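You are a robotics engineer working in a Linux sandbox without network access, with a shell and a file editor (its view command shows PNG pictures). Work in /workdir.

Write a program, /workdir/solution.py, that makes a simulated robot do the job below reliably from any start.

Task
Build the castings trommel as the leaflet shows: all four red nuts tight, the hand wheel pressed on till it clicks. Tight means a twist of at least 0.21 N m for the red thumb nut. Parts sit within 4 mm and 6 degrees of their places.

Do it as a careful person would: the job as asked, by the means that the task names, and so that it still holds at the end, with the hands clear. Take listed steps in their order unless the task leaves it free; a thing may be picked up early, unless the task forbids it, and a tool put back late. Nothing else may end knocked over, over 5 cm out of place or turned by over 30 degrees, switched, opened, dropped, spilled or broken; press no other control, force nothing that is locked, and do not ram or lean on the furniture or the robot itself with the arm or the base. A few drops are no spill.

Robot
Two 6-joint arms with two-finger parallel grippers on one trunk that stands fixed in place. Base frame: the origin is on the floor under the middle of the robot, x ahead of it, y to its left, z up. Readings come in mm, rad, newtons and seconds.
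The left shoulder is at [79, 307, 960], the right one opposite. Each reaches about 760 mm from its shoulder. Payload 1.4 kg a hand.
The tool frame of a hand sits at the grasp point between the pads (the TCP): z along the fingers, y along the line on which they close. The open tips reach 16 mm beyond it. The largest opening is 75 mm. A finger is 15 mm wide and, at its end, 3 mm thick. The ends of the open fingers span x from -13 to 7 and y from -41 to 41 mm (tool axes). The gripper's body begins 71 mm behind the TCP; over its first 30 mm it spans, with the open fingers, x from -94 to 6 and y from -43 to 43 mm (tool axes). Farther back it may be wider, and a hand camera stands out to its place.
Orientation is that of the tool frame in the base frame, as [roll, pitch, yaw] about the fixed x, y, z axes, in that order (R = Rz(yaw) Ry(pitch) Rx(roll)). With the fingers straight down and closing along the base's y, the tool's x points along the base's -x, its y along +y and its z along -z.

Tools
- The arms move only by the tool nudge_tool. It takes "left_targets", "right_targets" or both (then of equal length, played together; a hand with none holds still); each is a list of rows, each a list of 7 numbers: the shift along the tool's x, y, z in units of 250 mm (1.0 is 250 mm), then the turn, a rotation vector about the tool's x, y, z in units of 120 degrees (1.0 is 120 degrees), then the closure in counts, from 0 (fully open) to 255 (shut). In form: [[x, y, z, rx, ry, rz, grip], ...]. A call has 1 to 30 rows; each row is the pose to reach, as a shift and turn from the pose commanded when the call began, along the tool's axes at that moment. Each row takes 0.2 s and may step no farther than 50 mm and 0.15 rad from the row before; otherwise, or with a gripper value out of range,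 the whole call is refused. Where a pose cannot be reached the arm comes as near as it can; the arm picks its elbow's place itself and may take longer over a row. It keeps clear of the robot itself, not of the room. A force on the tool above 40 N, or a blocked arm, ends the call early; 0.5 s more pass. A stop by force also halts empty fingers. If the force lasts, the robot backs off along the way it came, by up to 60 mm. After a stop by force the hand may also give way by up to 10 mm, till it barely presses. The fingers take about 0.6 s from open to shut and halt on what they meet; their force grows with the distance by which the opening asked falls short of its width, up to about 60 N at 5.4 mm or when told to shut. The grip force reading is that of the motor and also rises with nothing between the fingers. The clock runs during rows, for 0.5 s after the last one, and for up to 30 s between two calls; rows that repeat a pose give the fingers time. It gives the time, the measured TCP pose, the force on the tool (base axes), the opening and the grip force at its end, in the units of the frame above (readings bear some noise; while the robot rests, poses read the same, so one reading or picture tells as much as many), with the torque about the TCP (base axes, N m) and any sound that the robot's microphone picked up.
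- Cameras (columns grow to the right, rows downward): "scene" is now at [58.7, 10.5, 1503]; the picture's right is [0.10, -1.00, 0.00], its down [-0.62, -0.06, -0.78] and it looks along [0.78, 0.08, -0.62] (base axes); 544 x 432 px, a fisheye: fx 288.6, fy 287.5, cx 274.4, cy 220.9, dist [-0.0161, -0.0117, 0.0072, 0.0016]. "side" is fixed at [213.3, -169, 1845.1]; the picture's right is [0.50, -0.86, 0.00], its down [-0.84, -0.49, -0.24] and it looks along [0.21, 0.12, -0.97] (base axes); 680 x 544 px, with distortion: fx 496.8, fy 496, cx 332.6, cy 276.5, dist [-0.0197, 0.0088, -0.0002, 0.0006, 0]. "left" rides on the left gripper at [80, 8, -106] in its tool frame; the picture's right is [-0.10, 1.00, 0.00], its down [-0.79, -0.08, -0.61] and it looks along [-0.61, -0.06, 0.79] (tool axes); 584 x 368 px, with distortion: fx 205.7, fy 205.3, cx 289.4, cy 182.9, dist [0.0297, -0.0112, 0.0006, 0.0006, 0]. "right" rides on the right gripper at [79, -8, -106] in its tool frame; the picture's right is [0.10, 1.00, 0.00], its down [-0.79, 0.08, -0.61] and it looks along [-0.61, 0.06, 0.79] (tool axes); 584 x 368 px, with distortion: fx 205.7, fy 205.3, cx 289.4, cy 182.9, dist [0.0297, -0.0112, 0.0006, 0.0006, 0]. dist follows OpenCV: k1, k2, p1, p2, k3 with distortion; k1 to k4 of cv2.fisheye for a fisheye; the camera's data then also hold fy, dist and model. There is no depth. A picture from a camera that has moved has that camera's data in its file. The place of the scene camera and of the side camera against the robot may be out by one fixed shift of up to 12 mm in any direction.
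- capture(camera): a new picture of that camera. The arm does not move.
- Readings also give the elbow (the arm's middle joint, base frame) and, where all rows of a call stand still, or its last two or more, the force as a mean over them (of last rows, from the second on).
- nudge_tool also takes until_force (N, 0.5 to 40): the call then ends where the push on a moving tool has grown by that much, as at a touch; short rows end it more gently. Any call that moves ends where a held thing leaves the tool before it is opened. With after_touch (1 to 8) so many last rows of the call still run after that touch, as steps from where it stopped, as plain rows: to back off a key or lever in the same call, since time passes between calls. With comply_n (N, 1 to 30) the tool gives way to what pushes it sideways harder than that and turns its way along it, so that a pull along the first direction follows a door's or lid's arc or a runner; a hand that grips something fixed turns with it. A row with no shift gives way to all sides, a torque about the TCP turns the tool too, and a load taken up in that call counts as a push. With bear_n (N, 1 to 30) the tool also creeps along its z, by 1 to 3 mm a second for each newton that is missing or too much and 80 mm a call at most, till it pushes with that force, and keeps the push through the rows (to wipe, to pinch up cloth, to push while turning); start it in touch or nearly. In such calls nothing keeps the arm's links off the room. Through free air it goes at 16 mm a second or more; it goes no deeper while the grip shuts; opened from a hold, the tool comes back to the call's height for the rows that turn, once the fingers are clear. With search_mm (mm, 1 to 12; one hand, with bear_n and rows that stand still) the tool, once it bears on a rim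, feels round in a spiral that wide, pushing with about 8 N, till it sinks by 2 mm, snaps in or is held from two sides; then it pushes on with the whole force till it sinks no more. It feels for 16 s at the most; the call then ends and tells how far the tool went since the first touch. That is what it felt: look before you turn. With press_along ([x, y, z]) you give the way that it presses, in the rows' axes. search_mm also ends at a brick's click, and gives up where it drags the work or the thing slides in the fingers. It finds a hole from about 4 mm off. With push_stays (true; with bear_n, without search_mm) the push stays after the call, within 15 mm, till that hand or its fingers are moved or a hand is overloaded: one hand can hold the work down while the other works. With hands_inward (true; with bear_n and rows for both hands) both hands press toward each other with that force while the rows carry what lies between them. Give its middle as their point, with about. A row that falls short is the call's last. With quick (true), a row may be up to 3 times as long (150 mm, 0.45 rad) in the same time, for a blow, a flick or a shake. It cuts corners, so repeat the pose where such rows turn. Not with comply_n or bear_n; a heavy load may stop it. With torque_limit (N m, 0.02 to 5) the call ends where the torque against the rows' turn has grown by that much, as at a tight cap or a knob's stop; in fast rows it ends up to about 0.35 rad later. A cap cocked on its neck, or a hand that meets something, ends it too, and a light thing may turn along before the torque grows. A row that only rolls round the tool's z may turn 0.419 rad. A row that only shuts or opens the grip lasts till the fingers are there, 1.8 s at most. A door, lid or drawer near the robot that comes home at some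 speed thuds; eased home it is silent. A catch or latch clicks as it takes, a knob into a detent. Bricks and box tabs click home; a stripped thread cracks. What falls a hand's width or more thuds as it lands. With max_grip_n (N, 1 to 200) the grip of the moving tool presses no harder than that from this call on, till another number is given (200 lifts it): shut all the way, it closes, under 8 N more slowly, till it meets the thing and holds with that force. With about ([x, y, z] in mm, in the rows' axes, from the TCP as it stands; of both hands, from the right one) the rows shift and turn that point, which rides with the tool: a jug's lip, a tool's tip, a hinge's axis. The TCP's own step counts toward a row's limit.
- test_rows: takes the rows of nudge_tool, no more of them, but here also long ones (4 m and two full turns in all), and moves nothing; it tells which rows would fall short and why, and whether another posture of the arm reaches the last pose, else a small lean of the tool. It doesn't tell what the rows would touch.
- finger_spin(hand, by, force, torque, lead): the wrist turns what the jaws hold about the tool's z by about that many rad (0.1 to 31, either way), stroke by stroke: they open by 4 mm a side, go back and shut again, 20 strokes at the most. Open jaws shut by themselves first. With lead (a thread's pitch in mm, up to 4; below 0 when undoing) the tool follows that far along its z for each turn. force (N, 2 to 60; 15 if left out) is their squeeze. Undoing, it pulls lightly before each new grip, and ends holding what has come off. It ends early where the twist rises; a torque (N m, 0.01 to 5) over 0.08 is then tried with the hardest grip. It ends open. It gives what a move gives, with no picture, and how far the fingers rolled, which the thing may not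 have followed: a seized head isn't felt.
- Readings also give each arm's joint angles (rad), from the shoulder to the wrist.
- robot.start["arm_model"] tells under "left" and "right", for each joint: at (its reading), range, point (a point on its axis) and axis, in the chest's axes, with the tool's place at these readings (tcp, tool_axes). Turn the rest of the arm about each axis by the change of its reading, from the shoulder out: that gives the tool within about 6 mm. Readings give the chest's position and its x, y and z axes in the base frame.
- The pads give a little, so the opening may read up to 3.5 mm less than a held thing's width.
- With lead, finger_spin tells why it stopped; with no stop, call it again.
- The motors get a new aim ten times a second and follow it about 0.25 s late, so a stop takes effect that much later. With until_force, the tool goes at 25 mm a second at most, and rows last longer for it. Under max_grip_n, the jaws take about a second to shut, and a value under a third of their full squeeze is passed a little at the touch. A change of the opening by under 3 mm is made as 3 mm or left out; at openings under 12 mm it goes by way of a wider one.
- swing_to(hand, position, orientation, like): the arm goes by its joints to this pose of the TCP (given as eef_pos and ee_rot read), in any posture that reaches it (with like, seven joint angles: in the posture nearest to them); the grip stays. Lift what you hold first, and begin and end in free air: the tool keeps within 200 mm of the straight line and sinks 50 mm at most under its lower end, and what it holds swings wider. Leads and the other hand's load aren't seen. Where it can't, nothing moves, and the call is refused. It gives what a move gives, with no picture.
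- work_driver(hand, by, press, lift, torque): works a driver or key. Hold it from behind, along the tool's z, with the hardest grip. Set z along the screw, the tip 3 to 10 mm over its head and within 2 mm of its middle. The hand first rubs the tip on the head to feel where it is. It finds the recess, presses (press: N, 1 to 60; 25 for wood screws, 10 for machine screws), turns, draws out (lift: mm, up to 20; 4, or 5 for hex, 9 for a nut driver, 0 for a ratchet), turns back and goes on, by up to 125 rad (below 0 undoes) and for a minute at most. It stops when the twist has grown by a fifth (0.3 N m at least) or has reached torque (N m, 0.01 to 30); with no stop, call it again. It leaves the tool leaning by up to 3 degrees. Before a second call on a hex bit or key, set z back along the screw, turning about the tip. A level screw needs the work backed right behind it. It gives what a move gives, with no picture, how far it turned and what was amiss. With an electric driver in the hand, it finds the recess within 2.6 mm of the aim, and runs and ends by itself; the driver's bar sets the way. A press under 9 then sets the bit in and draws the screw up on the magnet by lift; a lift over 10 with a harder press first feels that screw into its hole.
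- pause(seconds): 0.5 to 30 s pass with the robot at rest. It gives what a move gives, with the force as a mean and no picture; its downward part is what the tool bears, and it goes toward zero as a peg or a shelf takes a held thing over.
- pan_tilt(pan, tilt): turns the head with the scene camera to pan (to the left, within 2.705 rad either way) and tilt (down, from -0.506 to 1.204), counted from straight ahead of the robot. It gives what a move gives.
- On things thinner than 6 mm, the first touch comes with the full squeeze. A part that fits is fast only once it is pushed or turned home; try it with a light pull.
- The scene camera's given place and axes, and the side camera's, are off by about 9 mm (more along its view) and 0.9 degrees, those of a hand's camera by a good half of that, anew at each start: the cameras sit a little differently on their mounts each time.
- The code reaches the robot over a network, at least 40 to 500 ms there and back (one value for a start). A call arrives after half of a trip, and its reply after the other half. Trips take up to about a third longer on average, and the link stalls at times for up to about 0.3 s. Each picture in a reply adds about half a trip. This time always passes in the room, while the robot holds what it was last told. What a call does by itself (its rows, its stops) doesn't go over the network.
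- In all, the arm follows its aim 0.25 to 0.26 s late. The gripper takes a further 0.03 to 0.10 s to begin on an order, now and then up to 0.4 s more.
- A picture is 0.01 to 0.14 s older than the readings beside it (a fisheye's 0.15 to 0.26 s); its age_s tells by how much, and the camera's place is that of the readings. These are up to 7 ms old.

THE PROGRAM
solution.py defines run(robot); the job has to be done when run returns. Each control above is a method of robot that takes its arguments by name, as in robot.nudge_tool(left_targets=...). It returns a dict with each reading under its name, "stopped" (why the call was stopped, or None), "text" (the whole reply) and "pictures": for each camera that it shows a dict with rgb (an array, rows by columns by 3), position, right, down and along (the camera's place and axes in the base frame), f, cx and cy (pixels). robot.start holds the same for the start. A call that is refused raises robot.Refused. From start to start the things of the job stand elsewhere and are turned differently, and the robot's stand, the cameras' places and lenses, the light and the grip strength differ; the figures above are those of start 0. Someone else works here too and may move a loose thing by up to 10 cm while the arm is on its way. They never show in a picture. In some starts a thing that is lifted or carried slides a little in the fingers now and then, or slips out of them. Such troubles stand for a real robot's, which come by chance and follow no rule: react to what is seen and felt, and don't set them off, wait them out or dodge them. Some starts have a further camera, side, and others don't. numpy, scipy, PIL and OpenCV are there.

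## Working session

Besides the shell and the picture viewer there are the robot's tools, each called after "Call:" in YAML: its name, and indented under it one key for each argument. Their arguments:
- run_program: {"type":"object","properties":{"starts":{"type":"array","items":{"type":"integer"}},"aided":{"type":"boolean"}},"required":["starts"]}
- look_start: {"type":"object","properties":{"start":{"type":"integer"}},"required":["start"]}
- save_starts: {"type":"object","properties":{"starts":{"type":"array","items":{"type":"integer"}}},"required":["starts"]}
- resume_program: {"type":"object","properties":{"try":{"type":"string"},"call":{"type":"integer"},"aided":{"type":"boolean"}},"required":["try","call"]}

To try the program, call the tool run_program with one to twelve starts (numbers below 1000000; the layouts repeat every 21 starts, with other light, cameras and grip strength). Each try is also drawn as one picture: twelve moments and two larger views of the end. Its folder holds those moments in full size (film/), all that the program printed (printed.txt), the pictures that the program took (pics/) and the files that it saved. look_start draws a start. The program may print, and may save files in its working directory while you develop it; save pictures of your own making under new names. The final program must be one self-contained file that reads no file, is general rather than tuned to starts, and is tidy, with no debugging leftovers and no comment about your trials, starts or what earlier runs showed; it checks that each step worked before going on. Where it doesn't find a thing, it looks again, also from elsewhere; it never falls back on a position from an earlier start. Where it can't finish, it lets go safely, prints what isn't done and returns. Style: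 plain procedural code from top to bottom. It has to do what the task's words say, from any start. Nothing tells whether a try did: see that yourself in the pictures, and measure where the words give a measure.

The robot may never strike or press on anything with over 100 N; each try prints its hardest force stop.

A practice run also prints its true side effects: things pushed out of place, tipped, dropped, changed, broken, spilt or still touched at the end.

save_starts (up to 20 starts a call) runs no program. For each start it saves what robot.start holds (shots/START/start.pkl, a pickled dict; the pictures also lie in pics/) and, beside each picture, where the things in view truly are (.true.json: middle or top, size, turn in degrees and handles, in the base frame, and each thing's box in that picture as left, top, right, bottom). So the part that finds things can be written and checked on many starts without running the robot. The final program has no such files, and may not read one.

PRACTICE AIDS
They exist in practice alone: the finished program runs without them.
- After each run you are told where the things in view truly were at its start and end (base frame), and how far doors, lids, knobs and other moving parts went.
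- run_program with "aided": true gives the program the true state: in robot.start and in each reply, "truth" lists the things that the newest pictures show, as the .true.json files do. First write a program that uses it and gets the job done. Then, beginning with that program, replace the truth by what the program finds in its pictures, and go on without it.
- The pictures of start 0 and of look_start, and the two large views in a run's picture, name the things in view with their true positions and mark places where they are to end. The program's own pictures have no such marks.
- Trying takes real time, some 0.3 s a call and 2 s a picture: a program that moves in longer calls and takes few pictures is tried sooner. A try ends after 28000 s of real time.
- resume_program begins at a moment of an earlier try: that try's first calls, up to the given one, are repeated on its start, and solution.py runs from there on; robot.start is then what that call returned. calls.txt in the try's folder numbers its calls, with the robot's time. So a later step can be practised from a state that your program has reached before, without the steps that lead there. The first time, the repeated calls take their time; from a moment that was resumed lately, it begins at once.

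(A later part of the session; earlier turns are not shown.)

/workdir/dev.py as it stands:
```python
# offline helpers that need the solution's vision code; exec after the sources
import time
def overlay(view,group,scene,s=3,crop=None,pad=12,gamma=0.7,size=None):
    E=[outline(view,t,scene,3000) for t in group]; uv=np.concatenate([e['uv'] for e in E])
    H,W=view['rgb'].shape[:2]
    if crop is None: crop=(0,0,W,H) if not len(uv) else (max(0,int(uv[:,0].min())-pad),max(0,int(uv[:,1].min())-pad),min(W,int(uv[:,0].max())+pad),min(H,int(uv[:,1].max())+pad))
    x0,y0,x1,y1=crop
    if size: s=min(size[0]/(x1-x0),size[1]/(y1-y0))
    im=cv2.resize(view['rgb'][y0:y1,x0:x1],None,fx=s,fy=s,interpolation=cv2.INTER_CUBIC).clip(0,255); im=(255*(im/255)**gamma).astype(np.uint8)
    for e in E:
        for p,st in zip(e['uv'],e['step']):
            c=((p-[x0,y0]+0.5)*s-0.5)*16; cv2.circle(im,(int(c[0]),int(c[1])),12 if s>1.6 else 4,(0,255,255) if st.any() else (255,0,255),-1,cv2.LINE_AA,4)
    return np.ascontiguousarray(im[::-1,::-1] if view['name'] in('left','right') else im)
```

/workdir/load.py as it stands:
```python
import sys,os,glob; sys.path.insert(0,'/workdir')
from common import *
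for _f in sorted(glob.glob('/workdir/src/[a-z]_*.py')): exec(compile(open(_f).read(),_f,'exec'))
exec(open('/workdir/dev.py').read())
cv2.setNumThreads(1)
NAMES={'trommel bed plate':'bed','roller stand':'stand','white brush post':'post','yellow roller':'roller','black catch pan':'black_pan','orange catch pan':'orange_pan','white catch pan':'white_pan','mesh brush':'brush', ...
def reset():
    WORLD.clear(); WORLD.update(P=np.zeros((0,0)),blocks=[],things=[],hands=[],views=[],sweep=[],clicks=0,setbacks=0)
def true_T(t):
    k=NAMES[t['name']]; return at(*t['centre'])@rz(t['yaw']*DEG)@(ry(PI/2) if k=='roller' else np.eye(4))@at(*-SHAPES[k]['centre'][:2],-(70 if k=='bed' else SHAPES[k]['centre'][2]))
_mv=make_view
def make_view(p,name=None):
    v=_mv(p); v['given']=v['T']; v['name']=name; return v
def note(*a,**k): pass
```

```bash
cd /workdir && cat dev/harness.py tmp/calls.py tmp/replay.py; head -70 runs/020_start1167/log.txt | cut -c1-220
```

```text
# ======== dev harness
import pickle, os, time, sys, traceback, glob
DEV = dict(n=0, f=open('log.txt', 'w', buffering=1), snaps=open('snaps.pkl', 'wb'), t=0, t0=time.time(), pending=None, truth=[], fits=[])
np.set_printoptions(precision=1, suppress=True, linewidth=200)
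cv2.setNumThreads(1)
START = int(os.getcwd().split('start')[-1].split('_')[0])
def note(tag, **k):
    DEV['f'].write('%4d %5.0f %s %s\n' % (DEV['n'], DEV['t'], tag, ' '.join('%s=%s' % (a, '%.2f' % b if isinstance(b, float) else b) for a, b in k.items())))
def _flush():
    p = DEV['pending']
    if p:
        p.update(cam=p['cam']['T'], things=[(t['kind'], t['T'], bool(t['hand'])) for t in known()], hands=[(h['T'], h['width'], h['q'], h['errors']) for h in WORLD['hands']], fits=DEV['fits'])
        pickle.dump(p, DEV['snaps']); DEV['snaps'].flush()
        note('  .pic', c=p['name'], f=' '.join('%s:%.2f(%.1f)' % f for f in DEV['fits']))
    DEV.update(pending=None, fits=[])
_call = call
def call(name, **k):
    _flush()
    r = _call(name, **k); DEV['n'] += 1; DEV['t'] = r.get('t', DEV['t'])
    if r.get('stopped') or 'out of reach' in r['text'] or any(w in r['text'] for w in ('heard', 'sound', 'click', 'thud', 'crack')) or name == 'finger_spin' or 'search_mm' in k:
        note('!! ' + name, stopped=r.get('stopped'), text=' | '.join(l for l in r['text'].split('\n') if not any(l.startswith(a) for a in ('left_', 'right_', 'chest', 't:', 'head'))))
    if name == 'capture':
        pic = r['pictures'][k['camera']]
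        cam = WORLD.get('head', dict(T=None)) if k['camera'] == 'scene' else WORLD['hands'][k['camera'] == 'right']['camera']
        DEV['pending'] = dict(n=DEV['n'], name=k['camera'], cam=cam, truth=r.get('truth'), pic={a: b for a, b in pic.items() if a != 'rgb'}, png=cv2.imencode('.png', pic['rgb'], [16, 1])[1])
    else:
        pickle.dump(dict(n=DEV['n'], call=name, k=k, r={a: b for a, b in r.items() if a not in ('pictures', 'truth')}, q=[h['q'] for h in WORLD['hands']], aim=[h.get('aim') for h in WORLD['hands']]), DEV['snaps'])
    return r
_measure = measure
def measure(view, group, *a, **k):
    f = _measure(view, group, *a, **k)
    DEV['fits'].append((group[0].get('kind', 'fing')[:5] + '+' * (len(group) > 1), f['score'], norm(f['d'][:3])))
    return f
def checkpoint(tag):
    _flush(); keep = {k: v for k, v in WORLD.items() if k not in ('robot', 'views')}
    pickle.dump(keep, open('cp_%d.pkl' % DEV['n'], 'wb')); note('== ' + tag, real='%.0f' % (time.time() - DEV['t0']), cpu='%.0f' % time.process_time())
def print(*a): note('ERROR' if a[0] == 'Trouble:' else 'SAID', e=' '.join(map(str, a[a[0] == 'Trouble:':])))
_persist = persist
def persist(action, *a, **k):
    r = _persist(action, *a, **k); checkpoint('%s %s' % (a[1]['kind'] if a else action.__name__, r)); return r
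_take_stock = take_stock
def take_stock():
    _take_stock()
    note('found', r=' '.join('%s%s' % (t['kind'][:3], '%.0f' % (100 * max(r[0] for r in t['results'])) if t.get('results') else '') + '?' * (not t['found']) for t in WORLD['things']), marks=np.array([np.r_[t['T'][:2, 3], yaw_of(t['T']) / DEG] for t in things_of('table', *LANDMARKS)]).ravel())
def begin(robot, resume=None):
    WORLD['robot'] = robot
    if robot.start.get('t', 1) > 0:
        WORLD.update(pickle.load(open(resume, 'rb')), views=[]); DEV['n'] = int(resume.split('cp_')[-1][:-4])
        for t in WORLD['things']: t['shape'] = SHAPES[t['kind']]
        return True
    wake_up(robot); persist(take_stock)
def step(i):
    action, kind, place, entry = STEPS[i]
    goal = dict(base=the('drum' if kind == 'wheel' else 'bed'), place=place, entry=entry)
    return action, min((t for t in things_of(kind) if not t['on']), key=lambda t: (not t['found'], norm(offset_of(t, goal)))), goal
def do(*ii, tries=3):
    for i in ii:
        s = step(i)
        if not persist(do_step, *s, tries=tries): raise RuntimeError('gave up')
    return s
full_run = run
def run(robot):
    try: experiment(robot)
    except Exception: note('CRASH', e=traceback.format_exc())
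    _flush(); DEV['snaps'].close()
exec(open('/workdir/load.py').read())
import re,glob,os
def calls_of(d):
    if os.path.exists(d+'/calls.pkl'): return pickle.load(open(d+'/calls.pkl','rb'))
    f=open(d+'/snaps.pkl','rb'); C={}
    while 1:
        try: p=pickle.load(f)
        except EOFError: break
        p.pop('png',None); C[p['n']]=p
    pickle.dump(C,open(d+'/calls.pkl','wb')); return C
def hands_of(d): return pickle.load(open(sorted(glob.glob(d+'/cp_*'))[0],'rb'))['hands']
def true_aims(C,H):
    """integrates the rows: C[n]['cmd'][i] = list of commanded poses"""
    def meas(r,n): return pose(Rotation.from_euler('xyz',r[n+'_ee_rot']).as_matrix(),r[n+'_eef_pos'])
    cur=[None,None]
    for n in sorted(C):
        p=C[n]
        if 'call' not in p: continue
        p['cmd']=[None,None]
        for i,nm in enumerate(('left','right')):
            if nm+'_targets' in p['k']:
                P=np.array([pose(rotv(np.array(r[3:6])*120*DEG),np.array(r[:3])*250) for r in p['k'][nm+'_targets']])
                if cur[i] is None: cur[i]=p['aim'][i]@inv(P[-1])
                p['cmd'][i]=cur[i]@P; cur[i]=p['cmd'][i][-1]
                if p['r']['stopped'] or 'out of reach' in p['r']['text']: cur[i]=plain_pose(H[i],p['q'][i]); p['reset']=True
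def load_cp(d,n):
    k=max(int(f.split('cp_')[1][:-4]) for f in glob.glob(d+'/cp_*') if int(f.split('cp_')[1][:-4])<=n)
    WORLD.clear(); WORLD.update(pickle.load(open(d+'/cp_%d.pkl'%k,'rb')),views=[],setbacks=0)
    for t in WORLD['things']: t['shape']=SHAPES[t['kind']]
    refresh(); return k
# replays the recorded replies of a dev run to the tidy solution.py, as long as the calls agree
import sys,pickle,cv2,numpy as np,time
G={'__name__':'sol'}; exec(compile(open('/workdir/solution.py').read(),'solution.py','exec'),G)
recs={}; f=open('/workdir/runs/%s/snaps.pkl'%sys.argv[1],'rb')
try:
    while True:
        r=pickle.load(f); recs[r['n']]=r
except EOFError: pass
class End(BaseException): pass
class Robot:
    Refused=KeyboardInterrupt; n=0
    def __init__(s): s.start=s.last=recs[1]['r']
    def __getattr__(s,name):
        def go(**k):
            s.n+=1; r=recs.get(s.n)
            if r is None or r.get('call','capture')!=name or (name=='capture' and r['name']!=k['camera']): raise End(s.n,name)
            if name=='capture':
                return dict(s.last,text='',stopped=None,pictures={k['camera']:dict(r['pic'],rgb=cv2.imdecode(r['png'],1))})
            s.last=r['r']; return r['r']
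        return go
t=time.time()
try: G['run'](Robot())
except End as e: print('replay ends at',e)
print(sum(x['found'] for x in G['WORLD']['things']),'of',len(G['WORLD']['things']),'found; cpu %.0f'%(time.time()-t))
   5    10   .pic c=scene f=
   6    10   .pic c=scene f=table:0.48(25.1) bed:0.48(4.7) left_:0.40(4.5) right:0.35(1.0)
   8    17   .pic c=right f=fing+:0.90(8.1) bed+:0.32(40.4) right:0.42(16.4) bed:0.13(6.4)
  10    20   .pic c=right f=fing+:0.85(1.2) bed+:0.26(26.1) right:0.49(10.8) bed:0.16(14.4)
  12    25   .pic c=right f=fing+:0.92(0.9)
  14    28   .pic c=right f=fing+:0.92(0.5) bed+:0.22(10.7) right:0.36(10.4) bed:0.11(8.8)
  17    35   .pic c=left f=fing+:0.88(3.9) bed+:0.40(18.0) right:0.32(23.5) left_:0.52(8.9) bed:0.53(12.0)
  19    39   .pic c=left f=fing+:0.90(0.6) bed+:0.47(18.1) left_:0.55(9.2) bed:0.58(4.3)
  21    43   .pic c=left f=fing+:0.60(0.8) left_:0.53(3.0) left_:0.54(1.5)
  23    47 ends fits=[42.4 31.7]
  23    47 board fit=49.75
  23    47 board fit=26.13
  23    47   .pic c=left f=fing+:0.90(0.8) left_:0.60(3.8) bed:0.54(2.8)
  26    57   .pic c=right f=fing+:0.91(0.4) bed+:0.33(12.8) right:0.54(8.5) bed:0.08(4.1)
  28    61   .pic c=right f=fing+:0.81(0.3) right:0.55(2.1) bed:0.15(9.1)
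  30    66   .pic c=right f=fing+:0.92(0.2)
  32    69   .pic c=right f=right:0.36(3.8) bed:0.13(9.1)
  35    76   .pic c=left f=fing+:0.92(0.5) right:0.18(15.6) left_:0.56(1.7) bed:0.58(1.3)
  37    79   .pic c=left f=fing+:0.91(0.2) left_:0.57(1.4) bed:0.58(1.1)
  39    84   .pic c=left f=fing+:0.61(0.2) left_:0.53(0.9)
  41    87 ends fits=[55.4 31.4]
  41    87 board fit=48.73
  41    87 board fit=26.55
  41    87   .pic c=left f=left_:0.60(2.2) bed:0.54(1.3)
  44    97   .pic c=right f=right:0.56(3.7) bed:0.08(2.1)
  46   101   .pic c=right f=right:0.45(1.1) bed:0.15(10.0)
  48   105   .pic c=right f=
  50   108   .pic c=right f=right:0.36(4.3) bed:0.11(7.7)
  53   115   .pic c=left f=right:0.17(14.7) left_:0.57(1.2) bed:0.58(1.1)
  55   118   .pic c=left f=left_:0.57(0.7) bed:0.59(1.2)
  57   123   .pic c=left f=left_:0.52(1.2)
  59   126 ends fits=[54.7 31.6]
  59   126 board fit=48.98
  59   126 board fit=27.52
  59   126 found r=tab lea21 bed25 lef14 rig10 dru30 ora7? bla21 whe12? bru14? rol rol rol rol nut24 nut21 nut17 nut11? pos pos whi19 hop32 sta27 sta14? marks=[ 198.1   -4.7    0.2  438.4   64.3  -90.6  406.9  378.5  -89
  59   126   .pic c=left f=left_:0.59(2.0) bed:0.54(0.8)
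  59   126 == take_stock True real=229 cpu=41
  59   126 == place_bed True real=229 cpu=41
  60   126 tall kind=drum hidden=True score=0.22
  60   126 tall kind=hopper hidden=False score=0.46
  60   126 plan stand hand=left cost=3.50 k=47 spot=False
  60   126   .pic c=scene f=
  62   154   .pic c=left f=left_:0.57(2.1) stand:0.61(1.0)
  63   157 hang by=[-2.7  0.1 -2.2] turn=0.63
  64   160 at grasp miss=[-0.2 -0.   0.3]
  65   161 shut width=21.50 due=22
  66   163 lifted short=-2.87
  66   163 route short=0 top=869.73
  68   170 watch s=[64.5 57.6 57.4 57.5] moved=[ 0.2 -0.   0.2  0.2 -0.2 -0. ] slid=False
  68   170   .pic c=left f=bed:0.61(1.2) stand:0.66(0.5)
  69   173 hang by=[ 0.1  0.2 -3. ] turn=0.50
  70   173 watch s=[66.3 59.5 59.3 59.2] moved=[-0.   0.   0.1 -0.  -0.  -0. ] slid=False
  70   173 hover off=[-0.6 -0.6  2.5] attempt=0
  70   173   .pic c=left f=bed:0.58(1.0)
  71   177 peck off=[-1.2 -2.2 -5.4]
  72   178 down off=[-0.4 -0.9  4.3]
  73   183 shaken off=[-1.3 -1.7  0.2]
  76   187 misfit stand found=True shift=[-1.  -1.3  1. ] turn=0.25
  76   187   .pic c=left f=bed:0.56(1.7) stand:0.74(1.1)
  76   187 == stand True real=315 cpu=43
  76   187 SAID e=In place: stand
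  77   187 tall kind=drum hidden=True score=0.06
  77   187 tall kind=hopper hidden=True score=0.17
  77   187   .pic c=scene f=
  79   193   .pic c=scene f=bed:0.48(2.3)
  81   196   .pic c=left f=left_:0.62(1.8)
  83   200   .pic c=left f=left_:0.61(1.2) bed:0.62(1.5)
  85   205   .pic c=left f=right:0.18(14.3) left_:0.66(2.1) bed:0.60(1.7)
  87   208   .pic c=left f=left_:0.64(2.2) bed:0.57(0.8)
  89   213   .pic c=left f=left_:0.69(1.8)
```

```bash
cd /workdir && cat src/c_see.py; cat zoom.py
```

```text
# ---------------------------------------------------------------- matching models to a picture

def make_view(picture):
    rgb = picture['rgb'].astype(np.float32)
    U, _, Vt = np.linalg.svd(np.array([picture['right'], picture['down'], picture['along']]).T)
    return dict(rgb=cv2.GaussianBlur(rgb, (0, 0), 0.55), T=pose(U @ Vt, picture['position']), slopes={},
                focal=np.array([picture['f'], picture.get('fy', picture['f'])]), middle=np.array([picture['cx'], picture['cy']]),
                dist=np.array(picture.get('dist', np.zeros(5)), float), fisheye=picture.get('model') == 'fisheye')


def pixels(view, points):
    q, k = (np.asarray(points) - view['T'][:3, 3]) @ view['T'][:3, :3], view['dist']
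    if view['fisheye']:
        r = norm(q[..., :2]) + 1e-9
        t = np.arctan2(r, q[..., 2])
        xy = q[..., :2] * (t * (1 + t ** 2 * (k[0] + t ** 2 * (k[1] + t ** 2 * (k[2] + t ** 2 * k[3])))) / r)[..., None]
    else:
        a, b = np.moveaxis(q[..., :2] / np.maximum(q[..., 2:], 0.1), -1, 0)
        r2 = np.minimum(a * a + b * b, 3.5)
        s = 1 + r2 * (k[0] + r2 * (k[1] + r2 * k[4])) + np.clip(2 * k[2] * b + 2 * k[3] * a, -0.1, 0.1)
        xy = np.stack([a * s + k[3] * r2, b * s + k[2] * r2], -1)
    return xy * view['focal'] + view['middle']


def in_picture(view, uv, border=4):
    return ((uv > border) & (uv < np.array(view['rgb'].shape[1::-1]) - 1 - border)).all(-1)


def sample(image, uv):
    uv = uv.astype(np.float32)
    return cv2.remap(image, uv[..., 0], uv[..., 1], cv2.INTER_LINEAR, borderMode=cv2.BORDER_REPLICATE)


def tones(rgb):
    """Log brightness, log red over green and log green over blue: a colour cast only shifts these."""
    return np.log(rgb + 10) @ np.array([[1 / 3, 1, 0], [1 / 3, -1, 1], [1 / 3, 0, -1]], np.float32)


def outline(view, thing, scene, most=400):
    """The thing's edge points that show in the view, their normals there and the step in colour due at each."""
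    shape, T, eye = thing['shape'], thing['T'], view['T'][:3, 3]
    to_eye = apply(inv(T), eye) - shape['points']
    front1, front2 = (to_eye * shape['n1']).sum(1) > 0, (to_eye * shape['n2']).sum(1) > 0
    index = np.flatnonzero(shape['sharp'] | (front1 != front2))
    index = index[in_picture(view, pixels(view, apply(T, shape['points'][index])))]
    index = np.sort(np.random.default_rng(0).permutation(index)[:2 * most])
    points, along = apply(T, shape['points'][index]), shape['along'][index] @ T[:3, :3].T
    distance, rays = norm(points - eye), unit(points - eye)
    across = np.cross(rays, along)
    length = norm(across)
    shown = (cast(scene, eye, rays)[0] > distance - 0.8) & (length > 0.2)
    index, points, along, distance, rays, across = (a[shown] for a in (index, points, along, distance, rays, unit(across)))
    uv = pixels(view, points)
    tangent = pixels(view, points + 0.1 * along) - uv
    normal = unit(tangent)[:, ::-1] * [1, -1]
    normal *= np.sign((normal * (pixels(view, points + 0.1 * across) - uv)).sum(1))[:, None]
    side = 1.3 * across / view['focal'][0]
    _, owner, paint = cast(scene, eye, np.r_[rays + side, rays - side])
    step = paint[:len(uv)] - paint[len(uv):]
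    step[:, 0] = np.sign(step[:, 0]) * np.clip(np.abs(step[:, 0]) - 0.55, 0, 0.6) * (norm(step[:, 1:]) < 0.6)
    step[norm(step) < 0.17] = 0
    masked = np.array([bool(t.get('mask')) and t is not thing for t in scene] + [False])[owner].reshape(2, -1).any(0)
    if thing.get('rim'):
        masked |= ~step.any(1) | (shape['points'][index, 2] < thing['rim'])
    weight = np.clip(10 * norm(tangent), 0.1, 1) * np.where(step.any(1), 1, 0.6)
    found = dict(points=points, uv=uv, normal=normal, step=step, weight=weight)
    return {key: value[~masked] for key, value in found.items()}


def edge_worth(seen, step):
    """From 0 to 1, how well a step in tones that is seen matches the step that is due."""
    size = np.sqrt(seen[..., 0] ** 2 + 1.5 * (seen[..., 1] ** 2 + seen[..., 2] ** 2))
    due = (step * step).sum(-1)
    match = np.clip(2.2 * (seen * step).sum(-1) / (due + 1e-6), 0, 1)
    return size ** 2 / (size ** 2 + 0.07 ** 2) * np.where(due > 0, 0.15 + 0.85 * match, 0.8)


def shifts(view, points, centre):
    """How each point moves in the picture with a small twist of its thing."""
    slope = np.stack([pixels(view, points + 0.05 * e) - pixels(view, points - 0.05 * e) for e in np.eye(3)], -1) * 10
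    return np.concatenate([slope, np.cross((points - centre)[:, None], slope)], -1)


def coarse_worth(view, uv, normal, step, blur):
    if blur not in view['slopes']:
        image = cv2.GaussianBlur(tones(view['rgb']), (0, 0), blur)
        view['slopes'][blur] = [cv2.Sobel(image, -1, a, 1 - a) * (blur + 0.5) / 4 for a in (1, 0)]
    du, dv = (sample(image, uv) for image in view['slopes'][blur])
    normal = normal.astype(np.float32)
    return edge_worth(du * normal[..., :1] + dv * normal[..., 1:], 1.4 * step.astype(np.float32))


def guesses(view, edge, centre, C, count):
    """Likely twists within the covariance C, by trying many and narrowing in on the best few."""
    rng = np.random.default_rng(0)
    some = rng.choice(len(edge['uv']), min(len(edge['uv']), 160), replace=False, p=edge['weight'] / edge['weight'].sum())
    points, normal, step = edge['points'][some], edge['normal'][some], edge['step'][some]
    J, root = shifts(view, points, centre), np.linalg.cholesky(C + 1e-12 * np.eye(6))
    moves = J.reshape(-1, 6) @ root / np.sqrt(len(some))
    gain, axes = np.linalg.eigh(moves.T @ moves)
    reach = np.sqrt(gain.sum())
    if reach < 2.0:
        return [np.zeros(6)]
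    tries = rng.normal(size=(int(np.clip(120 * reach, 300, 2000)), 6)) * 1.2
    for blur in (4.0, 2.5, 1.5, 1.0)[0 if reach > 14 else 1 if reach > 6 else 2:]:
        d = tries @ root.T
        moved = (points - centre) @ Rotation.from_rotvec(d[:, 3:]).as_matrix().transpose(0, 2, 1) + (centre + d[:, :3])[:, None]
        score = coarse_worth(view, pixels(view, moved), normal, step, blur).mean(1) - 0.003 * (tries ** 2).sum(1)
        best = []
        for _ in range(count + 3):
            best.append(tries[score.argmax()])
            score[((tries - best[-1]) @ axes) ** 2 @ gain < (1.5 * blur) ** 2] -= 1
        around = rng.normal(size=(70, 1, 6)) / np.sqrt(2 + gain / (0.5 * blur) ** 2) @ axes.T
        tries = np.r_[best, (around + best).reshape(-1, 6)]
    return list(np.array(best[:count]) @ root.T)


def edge_offsets(view, edge, reach):
    """Along each normal: the places of the picture's edges, and their worth."""
    s = np.arange(-reach - 1, reach + 1.1, 0.5)
    line = edge['uv'][:, None] + s[:, None] * edge['normal'][:, None]
    beside = edge['normal'][:, None, ::-1] * [1, -1]
    rgb = sum(sample(view['rgb'], line + k * beside) for k in (-1, 0, 1)) / 3
    tone, plain = tones(rgb), (rgb / 16) ** 1.6
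    worth = edge_worth(tone[:, 6:] - tone[:, :-6], edge['step'][:, None])
    size = norm(plain[:, 3:-1] - plain[:, 1:-3])
    before, here, after = size[:, :-2], size[:, 1:-1], size[:, 2:]
    peak = (here >= before) & (here > after)
    return s[3:-3] + np.clip(0.25 * (after - before) / (2 * here - before - after + 1e-6), -0.3, 0.3), worth * peak


def settle(view, group, scene, centre, C, d, most):
    """Moves the group from the twist d onto the nearest edges."""
    prior = np.linalg.inv(C + 1e-12 * np.eye(6))
    rest = [t for t in scene if not any(t is g for g in group)]
    for widths in ((2.2, 1.7, 1.3, 1.0), (1.1, 0.8, 0.6, 0.6, 0.6)):
        M = twist(d, centre)
        moved = [dict(t, T=M @ t['T']) for t in group]
        edge = joined([outline(view, t, rest + moved, most) for t in moved])
        if len(edge['uv']) < 8:
            return dict(d=d, centre=centre, info=np.zeros((6, 6)), pull=np.zeros(6), score=0.0)
        J = (shifts(view, edge['points'], centre + d[:3]) * edge['normal'][..., None]).sum(1)
        places, worth = edge_offsets(view, edge, 3 * widths[0] // 1 + 1)
        d0 = d
        for width in widths:
            miss = places - (J @ (d - d0))[:, None]
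            w = worth * np.exp(-0.5 * (miss / width) ** 2)
            total = w.sum(1)
            miss = (w * miss).sum(1) / (total + 1e-9)
            weight = edge['weight'] * total / (total + 0.25) * np.minimum(1, 120 / edge['weight'].sum()) / max(width, 0.8) ** 2
            info = J.T @ (J * weight[:, None])
            pull = J.T @ (weight * miss) + info @ d
            d = np.linalg.solve(info + prior, pull)
    return dict(d=d, centre=centre, info=info, pull=pull, score=w.max(1) @ edge['weight'] / (edge['weight'].sum() + 3))


def joined(edges):
    return {key: np.concatenate([e[key] for e in edges]) for key in edges[0]}


def match(view, group, scene, centre, C, count=3, most=400):
    """The twist about the centre, within the covariance C, that lays a rigid group of things best on the picture."""
    edge = joined([outline(view, t, scene, most) for t in group])
    starts = guesses(view, edge, centre, C, count) if len(edge['uv']) >= 8 else [np.zeros(6)]
    fits = [settle(view, group, scene, centre, C, d, most) for d in starts]
    return max(fits, key=lambda f: f['score'] - 0.002 * f['d'] @ np.linalg.solve(C + 1e-12 * np.eye(6), f['d']))

# zoom.py RUN_startS:n:kind[:half] ... -> tmp/v.png : crops centred on the (held or nearest) thing, with overlays of it and the bed
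exec(open('/workdir/snap.py').read().split("if __name__")[0])
ims=[]; cache={}
for a in sys.argv[1:]:
    run,n,kind,*h=a.split(':'); h=int(h[0]) if h else 50; run=run.replace('_','_start')
    if run not in cache: cache={run:{p['n']:p for p in snaps(run) if 'png' in p}}
    p=cache[run][int(n)]; v=snap_view(p); th,parts=snap_things(p); ks=kind.split(',')
    c=[t for t in th if t['kind']==ks[0]]
    if c: t=min(c,key=lambda t:(not t['held'],norm(centre_of(t)-v['T'][:3,3]))); u,w=pixels(v,centre_of(t)[None])[0]
    else: t=dict(th[0],T=at(0,0,-9000),shape=SHAPES['nut']); u,w=pixels(v,np.array([[float(x) for x in ks[:3]]]))[0]
    H,W=v['rgb'].shape[:2]
    u=int(np.clip(u,h,W-h)); w=int(np.clip(w,h,H-h))
    ims.append(label(cv2.resize(overlay(v,[t]+[x for x in th if x['kind'] in ks[1:]],th+parts,170/h,(u-h,w-h,u+h,w+h)),(340,340)),n))
save('/workdir/tmp/v.png',grid(ims,4))
```

```bash
cd /workdir && ls runs | tr '\n' ' '; echo; for d in runs/01[4-8]_* runs/020_*; do [ -f $d/log.txt ] && echo "$(basename $d) $(awk '$1<=23' $d/log.txt | grep -E 'c=(right|left)' | sed -n '1p;5p' | sed -E 's/.*f=fing\+:[0-9.]+\([0-9.]+\)//' | tr '\n' '|') $(grep 'board fit' $d/log.txt | head -2 | sed 's/.*fit=//' | tr '\n' ' ')"; done | cut -c1-210; nproc; cat load.py
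```

```text
003_start12 004_start33 005_start33 006_start33 007_start0 007_start1 007_start10 007_start11 007_start2 007_start3 007_start4 007_start5 007_start6 007_start7 007_start8 007_start9 008_start12 008_start13 008_start14 008_start15 008_start16 008_start17 008_start18 008_start19 008_start20 009_start12 009_start33 009_start54 009_start75 009_start96 010_start117 010_start12 010_start138 010_start159 010_start16 010_start33 010_start37 010_start54 010_start58 010_start75 010_start96 011_start117 011_start138 011_start159 011_start180 011_start201 011_start222 011_start243 011_start264 011_start33 011_start54 011_start75 011_start96 012_start117 012_start138 012_start180 012_start201 012_start243 012_start33 012_start54 012_start75 013_start10 013_start117 013_start15 013_start18 013_start180 013_start19 013_start201 013_start33 013_start54 013_start7 013_start75 013_start8 014_start1050 014_start1053 014_start1054 014_start1056 014_start1057 014_start1060 014_start1061 014_start1063 014_start1065 014_start1068 014_start1069 014_start1070 015_start1072 015_start1073 015_start1076 015_start1077 015_start1079 015_start1080 015_start1083 015_start1085 015_start1086 015_start1087 015_start1088 015_start1089 016_start1092 016_start1095 016_start1096 016_start1099 016_start1100 016_start1102 016_start1103 016_start1105 016_start1107 016_start1110 016_start1111 016_start1112 017_start1114 017_start1115 017_start1116 017_start1118 017_start1119 017_start1122 017_start1125 017_start1127 017_start1128 017_start1129 017_start1130 017_start1149 018_start1134 018_start1136 018_start1138 018_start1141 018_start1142 018_start1144 018_start1145 018_start1147 018_start1150 018_start1152 018_start1153 018_start1154 019_start1155 019_start1156 019_start1157 019_start1158 019_start1159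 019_start1160 019_start1161 019_start1162 019_start1163 019_start1164 019_start1165 019_start1166 020_start1156 020_start1158 020_start1162 020_start1167 020_start1168 020_start1169 020_start1170 020_start1171 020_start1172 020_start1173 020_start1174 020_start1175 
014_start1050  bed+:0.44(11.6) right:0.56(7.8) bed:0.58(6.3)| bed+:0.48(9.7) left_:0.54(4.2) bed:0.63(5.4)| 46.17 49.43 
014_start1053  bed+:0.50(31.8) right:0.50(2.8) bed:0.61(4.8)| bed+:0.51(19.8) right:0.47(3.7) left_:0.56(4.8) bed:0.61(1.5)| 58.67 42.62 
014_start1054  bed+:0.42(21.0) right:0.40(7.5) bed:0.50(12.9)| bed+:0.38(44.2) left_:0.45(9.0) bed:0.57(5.1)| 48.67 41.19 
014_start1056  bed+:0.43(20.4) right:0.51(13.8) bed:0.61(4.8)| bed+:0.43(37.1) left_:0.57(8.1) bed:0.64(4.5)| 44.77 33.12 
014_start1057  bed+:0.43(30.0) right:0.53(4.0) bed:0.57(4.6)| bed+:0.52(15.6) left_:0.50(7.4) bed:0.59(1.2)| 45.41 45.00 
014_start1060  bed+:0.44(21.2) right:0.43(5.2) bed:0.59(4.4)| bed+:0.49(18.3) left_:0.57(3.0) bed:0.61(4.9)| 50.73 46.41 
014_start1061  bed+:0.54(1.6) right:0.67(10.7) bed:0.54(3.6)| bed+:0.46(20.9) left_:0.53(4.2) bed:0.57(3.4)| 50.22 49.45 
014_start1063  bed+:0.55(38.8) right:0.53(7.2) bed:0.64(3.5)| bed+:0.36(28.5) right:0.51(3.6) left_:0.46(5.7) bed:0.48(5.6)| 44.43 47.93 
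014_start1065  bed+:0.53(24.9) right:0.53(5.7) bed:0.52(3.9)| bed+:0.45(25.8) left_:0.52(10.6) bed:0.52(4.2)| 41.22 47.18 
014_start1068  bed+:0.46(32.3) right:0.41(10.8) bed:0.57(4.8)| bed+:0.40(46.9) left_:0.51(6.9) bed:0.50(2.5)| 48.49 41.44 
014_start1069  bed+:0.55(20.3) right:0.63(6.0) bed:0.56(2.5)| bed+:0.50(15.8) right:0.58(1.2) left_:0.55(2.6) bed:0.50(1.0)| 58.62 53.72 
014_start1070  bed+:0.45(9.8) right:0.54(6.2) bed:0.61(7.6)| bed+:0.50(9.5) left_:0.53(11.4) bed:0.63(5.1)| 53.21 52.25 
015_start1072  bed:0.61(14.5) bed:0.61(3.6)| bed+:0.37(19.4) left_:0.53(9.0) bed:0.60(3.9)| 54.82 2.27 
015_start1073  bed+:0.55(20.7) right:0.51(2.9) bed:0.60(1.3)| bed+:0.56(15.9) left_:0.56(6.2) bed:0.60(0.9)| 54.63 48.96 
015_start1076  bed+:0.45(15.2) right:0.49(4.2) bed:0.58(6.6)| bed+:0.41(17.0) right:0.52(8.5) left_:0.56(10.7) bed:0.56(3.8)| 44.25 46.81 
015_start1077  bed+:0.52(14.7) right:0.56(12.9) bed:0.58(2.8)| bed+:0.55(22.5) left_:0.55(7.2) bed:0.63(1.7)| 52.36 48.23 
015_start1079  bed+:0.44(20.1) right:0.50(6.1) bed:0.53(4.3)| bed+:0.54(8.4) left_:0.53(2.8) bed:0.64(2.2)| 50.77 45.35 
015_start1080  bed+:0.43(7.9) right:0.45(5.5) bed:0.59(4.5)| bed+:0.36(22.9) right:0.41(8.2) left_:0.38(5.4) bed:0.51(3.7)| 41.18 41.40 
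015_start1083  bed+:0.49(26.0) right:0.52(5.6) bed:0.62(10.1)| bed+:0.48(17.1) right:0.54(3.1) left_:0.58(7.7) bed:0.59(1.6)| 54.27 43.29 
015_start1085  bed+:0.43(9.7) right:0.49(2.1) bed:0.58(3.3)| bed+:0.42(18.2) left_:0.48(8.0) bed:0.57(2.9)| 48.14 45.39 
015_start1086  bed+:0.35(21.0) right:0.17(21.1) bed:0.58(1.2)| bed:0.54(14.4) bed:0.53(3.2)| 2.96 19.31 
015_start1087  bed+:0.45(13.4) right:0.55(6.1) bed:0.59(4.6)| bed+:0.42(25.4) left_:0.47(8.3) bed:0.55(4.3)| 43.53 49.18 
015_start1088  bed+:0.51(59.1) right:0.60(11.9) bed:0.59(5.6)| bed+:0.45(36.3) left_:0.50(3.7) bed:0.54(6.3)| 48.79 50.88 
015_start1089  bed+:0.48(30.2) right:0.47(13.2) bed:0.58(4.5)| bed+:0.42(46.9) left_:0.48(6.2) bed:0.50(2.1)| 51.68 44.40 
016_start1092  bed+:0.49(12.5) right:0.54(7.7) bed:0.55(3.2)| bed+:0.54(3.9) left_:0.58(8.6) bed:0.64(2.6)| 49.88 51.78 
016_start1095  bed+:0.49(36.7) right:0.50(11.2) bed:0.61(3.1)| bed+:0.37(22.2) right:0.52(7.6) left_:0.56(6.6) bed:0.61(5.6)| 59.89 43.88 
016_start1096  bed+:0.37(32.1) right:0.48(6.1) bed:0.58(8.2)| bed+:0.47(12.9) left_:0.55(7.0) bed:0.62(2.2)| 54.85 49.40 
016_start1099  bed+:0.48(29.9) right:0.62(6.2) bed:0.58(2.9)| bed+:0.44(13.6) left_:0.53(3.0) bed:0.58(4.5)| 46.70 51.88 
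016_start1100  bed+:0.37(37.4) right:0.46(11.6) bed:0.39(5.8)| bed+:0.43(29.1) left_:0.57(7.1) bed:0.60(5.0)| 52.01 40.38 
016_start1102  bed+:0.42(20.8) right:0.48(6.1) bed:0.54(4.2)| bed+:0.37(17.6) left_:0.52(3.7) bed:0.54(6.4)| 48.63 47.74 
016_start1103  bed+:0.57(12.8) right:0.68(7.5) bed:0.59(5.4)| bed+:0.49(32.5) left_:0.51(5.2) bed:0.57(2.9)| 45.59 43.41 
016_start1105  bed+:0.54(36.3) right:0.52(3.7) bed:0.62(1.3)| bed+:0.51(12.2) right:0.66(10.1) left_:0.56(3.4) bed:0.53(1.6)| 46.26 45.57 
016_start1107  bed+:0.31(46.2) right:0.44(3.3) bed:0.54(12.7)| bed+:0.35(38.3) left_:0.26(4.7) bed:0.62(9.3)| 22.19 44.68 
016_start1110  bed+:0.46(3.1) right:0.54(11.2) bed:0.57(3.6)| bed+:0.44(12.2) right:0.47(6.6) left_:0.57(3.9) bed:0.51(1.0)| 52.74 47.44 
016_start1111  bed+:0.54(17.6) right:0.65(2.7) bed:0.62(2.8)| bed+:0.44(16.3) right:0.54(2.4) left_:0.56(5.2) bed:0.50(2.1)| 60.53 50.27 
016_start1112  bed+:0.57(8.2) right:0.56(2.6) bed:0.64(1.7)| bed+:0.56(3.5) left_:0.51(8.3) bed:0.64(2.3)| 53.22 54.54 
017_start1114  bed+:0.41(25.5) right:0.47(8.2) bed:0.51(7.6)| bed+:0.38(34.5) left_:0.52(15.9) bed:0.60(4.1)| 57.43 40.81 
017_start1115  bed+:0.53(28.8) right:0.49(5.0) bed:0.56(1.7)| bed+:0.49(22.1) left_:0.53(9.0) bed:0.61(2.5)| 53.37 46.24 
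017_start1116  bed+:0.54(57.8) right:0.47(17.7) bed:0.57(5.3)| bed+:0.28(34.4) right:0.34(6.2) left_:0.49(22.4) bed:0.56(5.5)| 52.47 42.51 
017_start1118  bed+:0.52(32.6) right:0.55(4.8) bed:0.57(2.3)| bed+:0.48(22.7) right:0.57(2.5) left_:0.55(3.1) bed:0.55(1.7)| 43.84 48.32 
017_start1119  bed+:0.48(12.5) right:0.53(14.7) bed:0.59(6.4)| bed+:0.48(14.6) left_:0.54(6.8) bed:0.61(6.5)| 48.73 47.74 
017_start1122  bed+:0.47(19.5) right:0.52(1.8) bed:0.59(6.0)| bed+:0.41(22.5) right:0.54(5.6) left_:0.45(4.0) bed:0.50(4.8)| 44.70 49.26 
017_start1125  bed+:0.50(28.1) right:0.54(2.2) bed:0.61(7.7)| bed+:0.56(15.0) right:0.53(1.9) left_:0.61(1.5) bed:0.62(2.0)| 51.78 46.29 
017_start1127  bed+:0.33(26.0) right:0.51(11.0) bed:0.62(13.9)| bed+:0.34(15.1) left_:0.40(5.4) bed:0.57(4.1)| 45.49 37.73 
017_start1128  bed+:0.51(34.0) right:0.57(8.4) bed:0.56(6.1)| bed+:0.55(35.2) left_:0.58(9.7) bed:0.59(1.2)| 44.42 46.91 
017_start1129  bed+:0.45(20.4) right:0.47(7.2) bed:0.62(3.9)| bed+:0.50(23.6) left_:0.49(5.0) bed:0.55(2.2)| 41.73 45.99 
017_start1130  bed+:0.46(37.1) right:0.51(3.5) bed:0.54(4.0)| bed+:0.49(20.0) right:0.52(4.3) left_:0.57(5.1) bed:0.58(2.3)| 49.42 48.33 
017_start1149  bed+:0.53(46.1) right:0.54(4.7) bed:0.61(3.8)| bed+:0.53(42.4) left_:0.57(6.1) bed:0.60(3.6)| 47.75 51.27 
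018_start1134  bed+:0.49(11.1) right:0.55(9.4) bed:0.57(4.4)| bed+:0.48(15.8) left_:0.53(9.5) bed:0.61(3.0)| 44.59 52.22 
018_start1136  bed+:0.50(22.2) right:0.51(3.2) bed:0.56(4.6)| bed+:0.57(17.5) left_:0.58(3.6) bed:0.61(2.6)| 56.43 45.19 
018_start1138  bed+:0.43(18.8) right:0.43(9.2) bed:0.50(8.0)| bed+:0.53(23.6) left_:0.48(6.6) bed:0.61(0.7)| 54.06 44.52 
018_start1141  bed+:0.42(47.5) right:0.54(2.2) bed:0.58(5.9)| bed+:0.42(25.8) left_:0.60(8.1) bed:0.60(4.3)| 53.04 56.09 
018_start1142  bed+:0.41(22.3) right:0.48(2.8) bed:0.51(4.4)| bed+:0.49(18.5) left_:0.54(6.0) bed:0.65(4.5)| 51.63 40.77 
018_start1144  bed+:0.46(37.5) right:0.46(3.0) bed:0.59(2.1)| bed+:0.48(32.1) left_:0.55(5.7) bed:0.61(3.0)| 50.57 47.07 
018_start1145  bed+:0.64(8.0) right:0.69(4.6) bed:0.61(3.4)| bed+:0.45(24.0) left_:0.49(3.1) bed:0.52(3.5)| 46.21 47.65 
018_start1147  bed+:0.55(24.7) right:0.50(8.5) bed:0.64(3.7)| bed+:0.44(35.1) right:0.49(4.1) left_:0.55(12.1) bed:0.57(2.5)| 52.81 45.24 
018_start1150  bed+:0.48(11.7) right:0.60(7.1) bed:0.61(4.9)| bed+:0.47(14.6) left_:0.51(6.2) bed:0.53(1.8)| 43.30 48.55 
018_start1152  bed+:0.40(22.2) right:0.44(19.1) bed:0.55(11.2)| bed+:0.44(42.7) left_:0.56(6.8) bed:0.50(2.4)| 51.62 41.48 
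018_start1153  bed+:0.57(17.4) right:0.67(5.7) bed:0.58(1.9)| bed+:0.44(12.9) right:0.50(3.1) left_:0.55(1.0) bed:0.51(1.6)| 59.34 49.61 
018_start1154  bed+:0.50(11.4) right:0.50(5.2) bed:0.57(4.7)| bed+:0.53(3.4) left_:0.56(10.2) bed:0.64(4.0)| 54.68 49.69 
020_start1156  bed+:0.32(12.8) right:0.38(6.9) bed:0.53(6.2)| bed+:0.41(3.8) left_:0.47(3.0) bed:0.58(7.0)| 53.79 34.92 
020_start1158  bed+:0.47(37.1) right:0.49(11.2) bed:0.59(3.9)| bed+:0.44(13.6) right:0.45(3.2) left_:0.50(9.3) bed:0.55(1.7)| 53.18 41.79 
020_start1162  bed+:0.43(32.2) right:0.58(3.9) bed:0.58(2.8)| bed+:0.43(13.4) left_:0.56(6.7) bed:0.58(3.7)| 49.07 49.64 
020_start1167  bed+:0.32(40.4) right:0.42(16.4) bed:0.13(6.4)| bed+:0.40(18.0) right:0.32(23.5) left_:0.52(8.9) bed:0.53(12.0)| 49.75 26.13 
020_start1168  bed+:0.54(33.1) right:0.52(4.6) bed:0.63(4.4)| bed+:0.38(31.1) right:0.51(3.4) left_:0.55(15.9) bed:0.51(4.6)| 48.00 46.57 
020_start1169  bed+:0.42(44.5) right:0.52(6.4) bed:0.55(16.5)| bed+:0.48(30.9) left_:0.49(9.6) bed:0.64(1.7)| 50.00 43.73 
020_start1170  bed+:0.51(27.0) right:0.51(3.6) bed:0.52(2.7)| bed+:0.58(31.4) left_:0.61(4.1) bed:0.64(1.8)| 51.97 46.95 
020_start1171  bed+:0.54(14.9) right:0.50(6.7) bed:0.57(3.9)| bed+:0.54(25.3) left_:0.55(4.3) bed:0.57(3.2)| 43.86 47.71 
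020_start1172  bed+:0.54(45.4) right:0.64(4.6) bed:0.59(4.4)| bed+:0.50(10.2) right:0.60(1.6) left_:0.59(5.5) bed:0.57(1.4)| 54.20 49.03 
020_start1173  bed+:0.42(4.3) right:0.47(11.7) bed:0.50(2.3)| bed+:0.42(21.1) right:0.47(5.9) left_:0.56(6.3) bed:0.50(1.6)| 52.78 40.67 
020_start1174  bed+:0.50(26.7) right:0.64(7.7) bed:0.60(3.6)| bed+:0.45(22.3) right:0.49(5.1) left_:0.53(5.9) bed:0.51(2.7)| 57.73 49.97 
020_start1175  bed+:0.46(26.3) right:0.50(7.1) bed:0.58(5.9)| bed+:0.54(25.5) left_:0.56(11.2) bed:0.63(2.4)| 55.28 48.09 
2
import sys,os,glob; sys.path.insert(0,'/workdir')
from common import *
for _f in sorted(glob.glob('/workdir/src/[a-z]_*.py')): exec(compile(open(_f).read(),_f,'exec'))
exec(open('/workdir/dev.py').read())
cv2.setNumThreads(1)
NAMES={'trommel bed plate':'bed','roller stand':'stand','white brush post':'post','yellow roller':'roller','black catch pan':'black_pan','orange catch pan':'orange_pan','white catch pan':'white_pan','mesh brush':'brush','mesh drum':'drum','feed hopper':'hopper','red thumb nut':'nut'}
def reset():
    WORLD.clear(); WORLD.update(P=np.zeros((0,0)),blocks=[],things=[],hands=[],views=[],sweep=[],clicks=0,setbacks=0)
def true_T(t):
    k=NAMES[t['name']]; return at(*t['centre'])@rz(t['yaw']*DEG)@(ry(PI/2) if k=='roller' else np.eye(4))@at(*-SHAPES[k]['centre'][:2],-(70 if k=='bed' else SHAPES[k]['centre'][2]))
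_mv=make_view
def make_view(p,name=None):
    v=_mv(p); v['given']=v['T']; v['name']=name; return v
def note(*a,**k): pass
```

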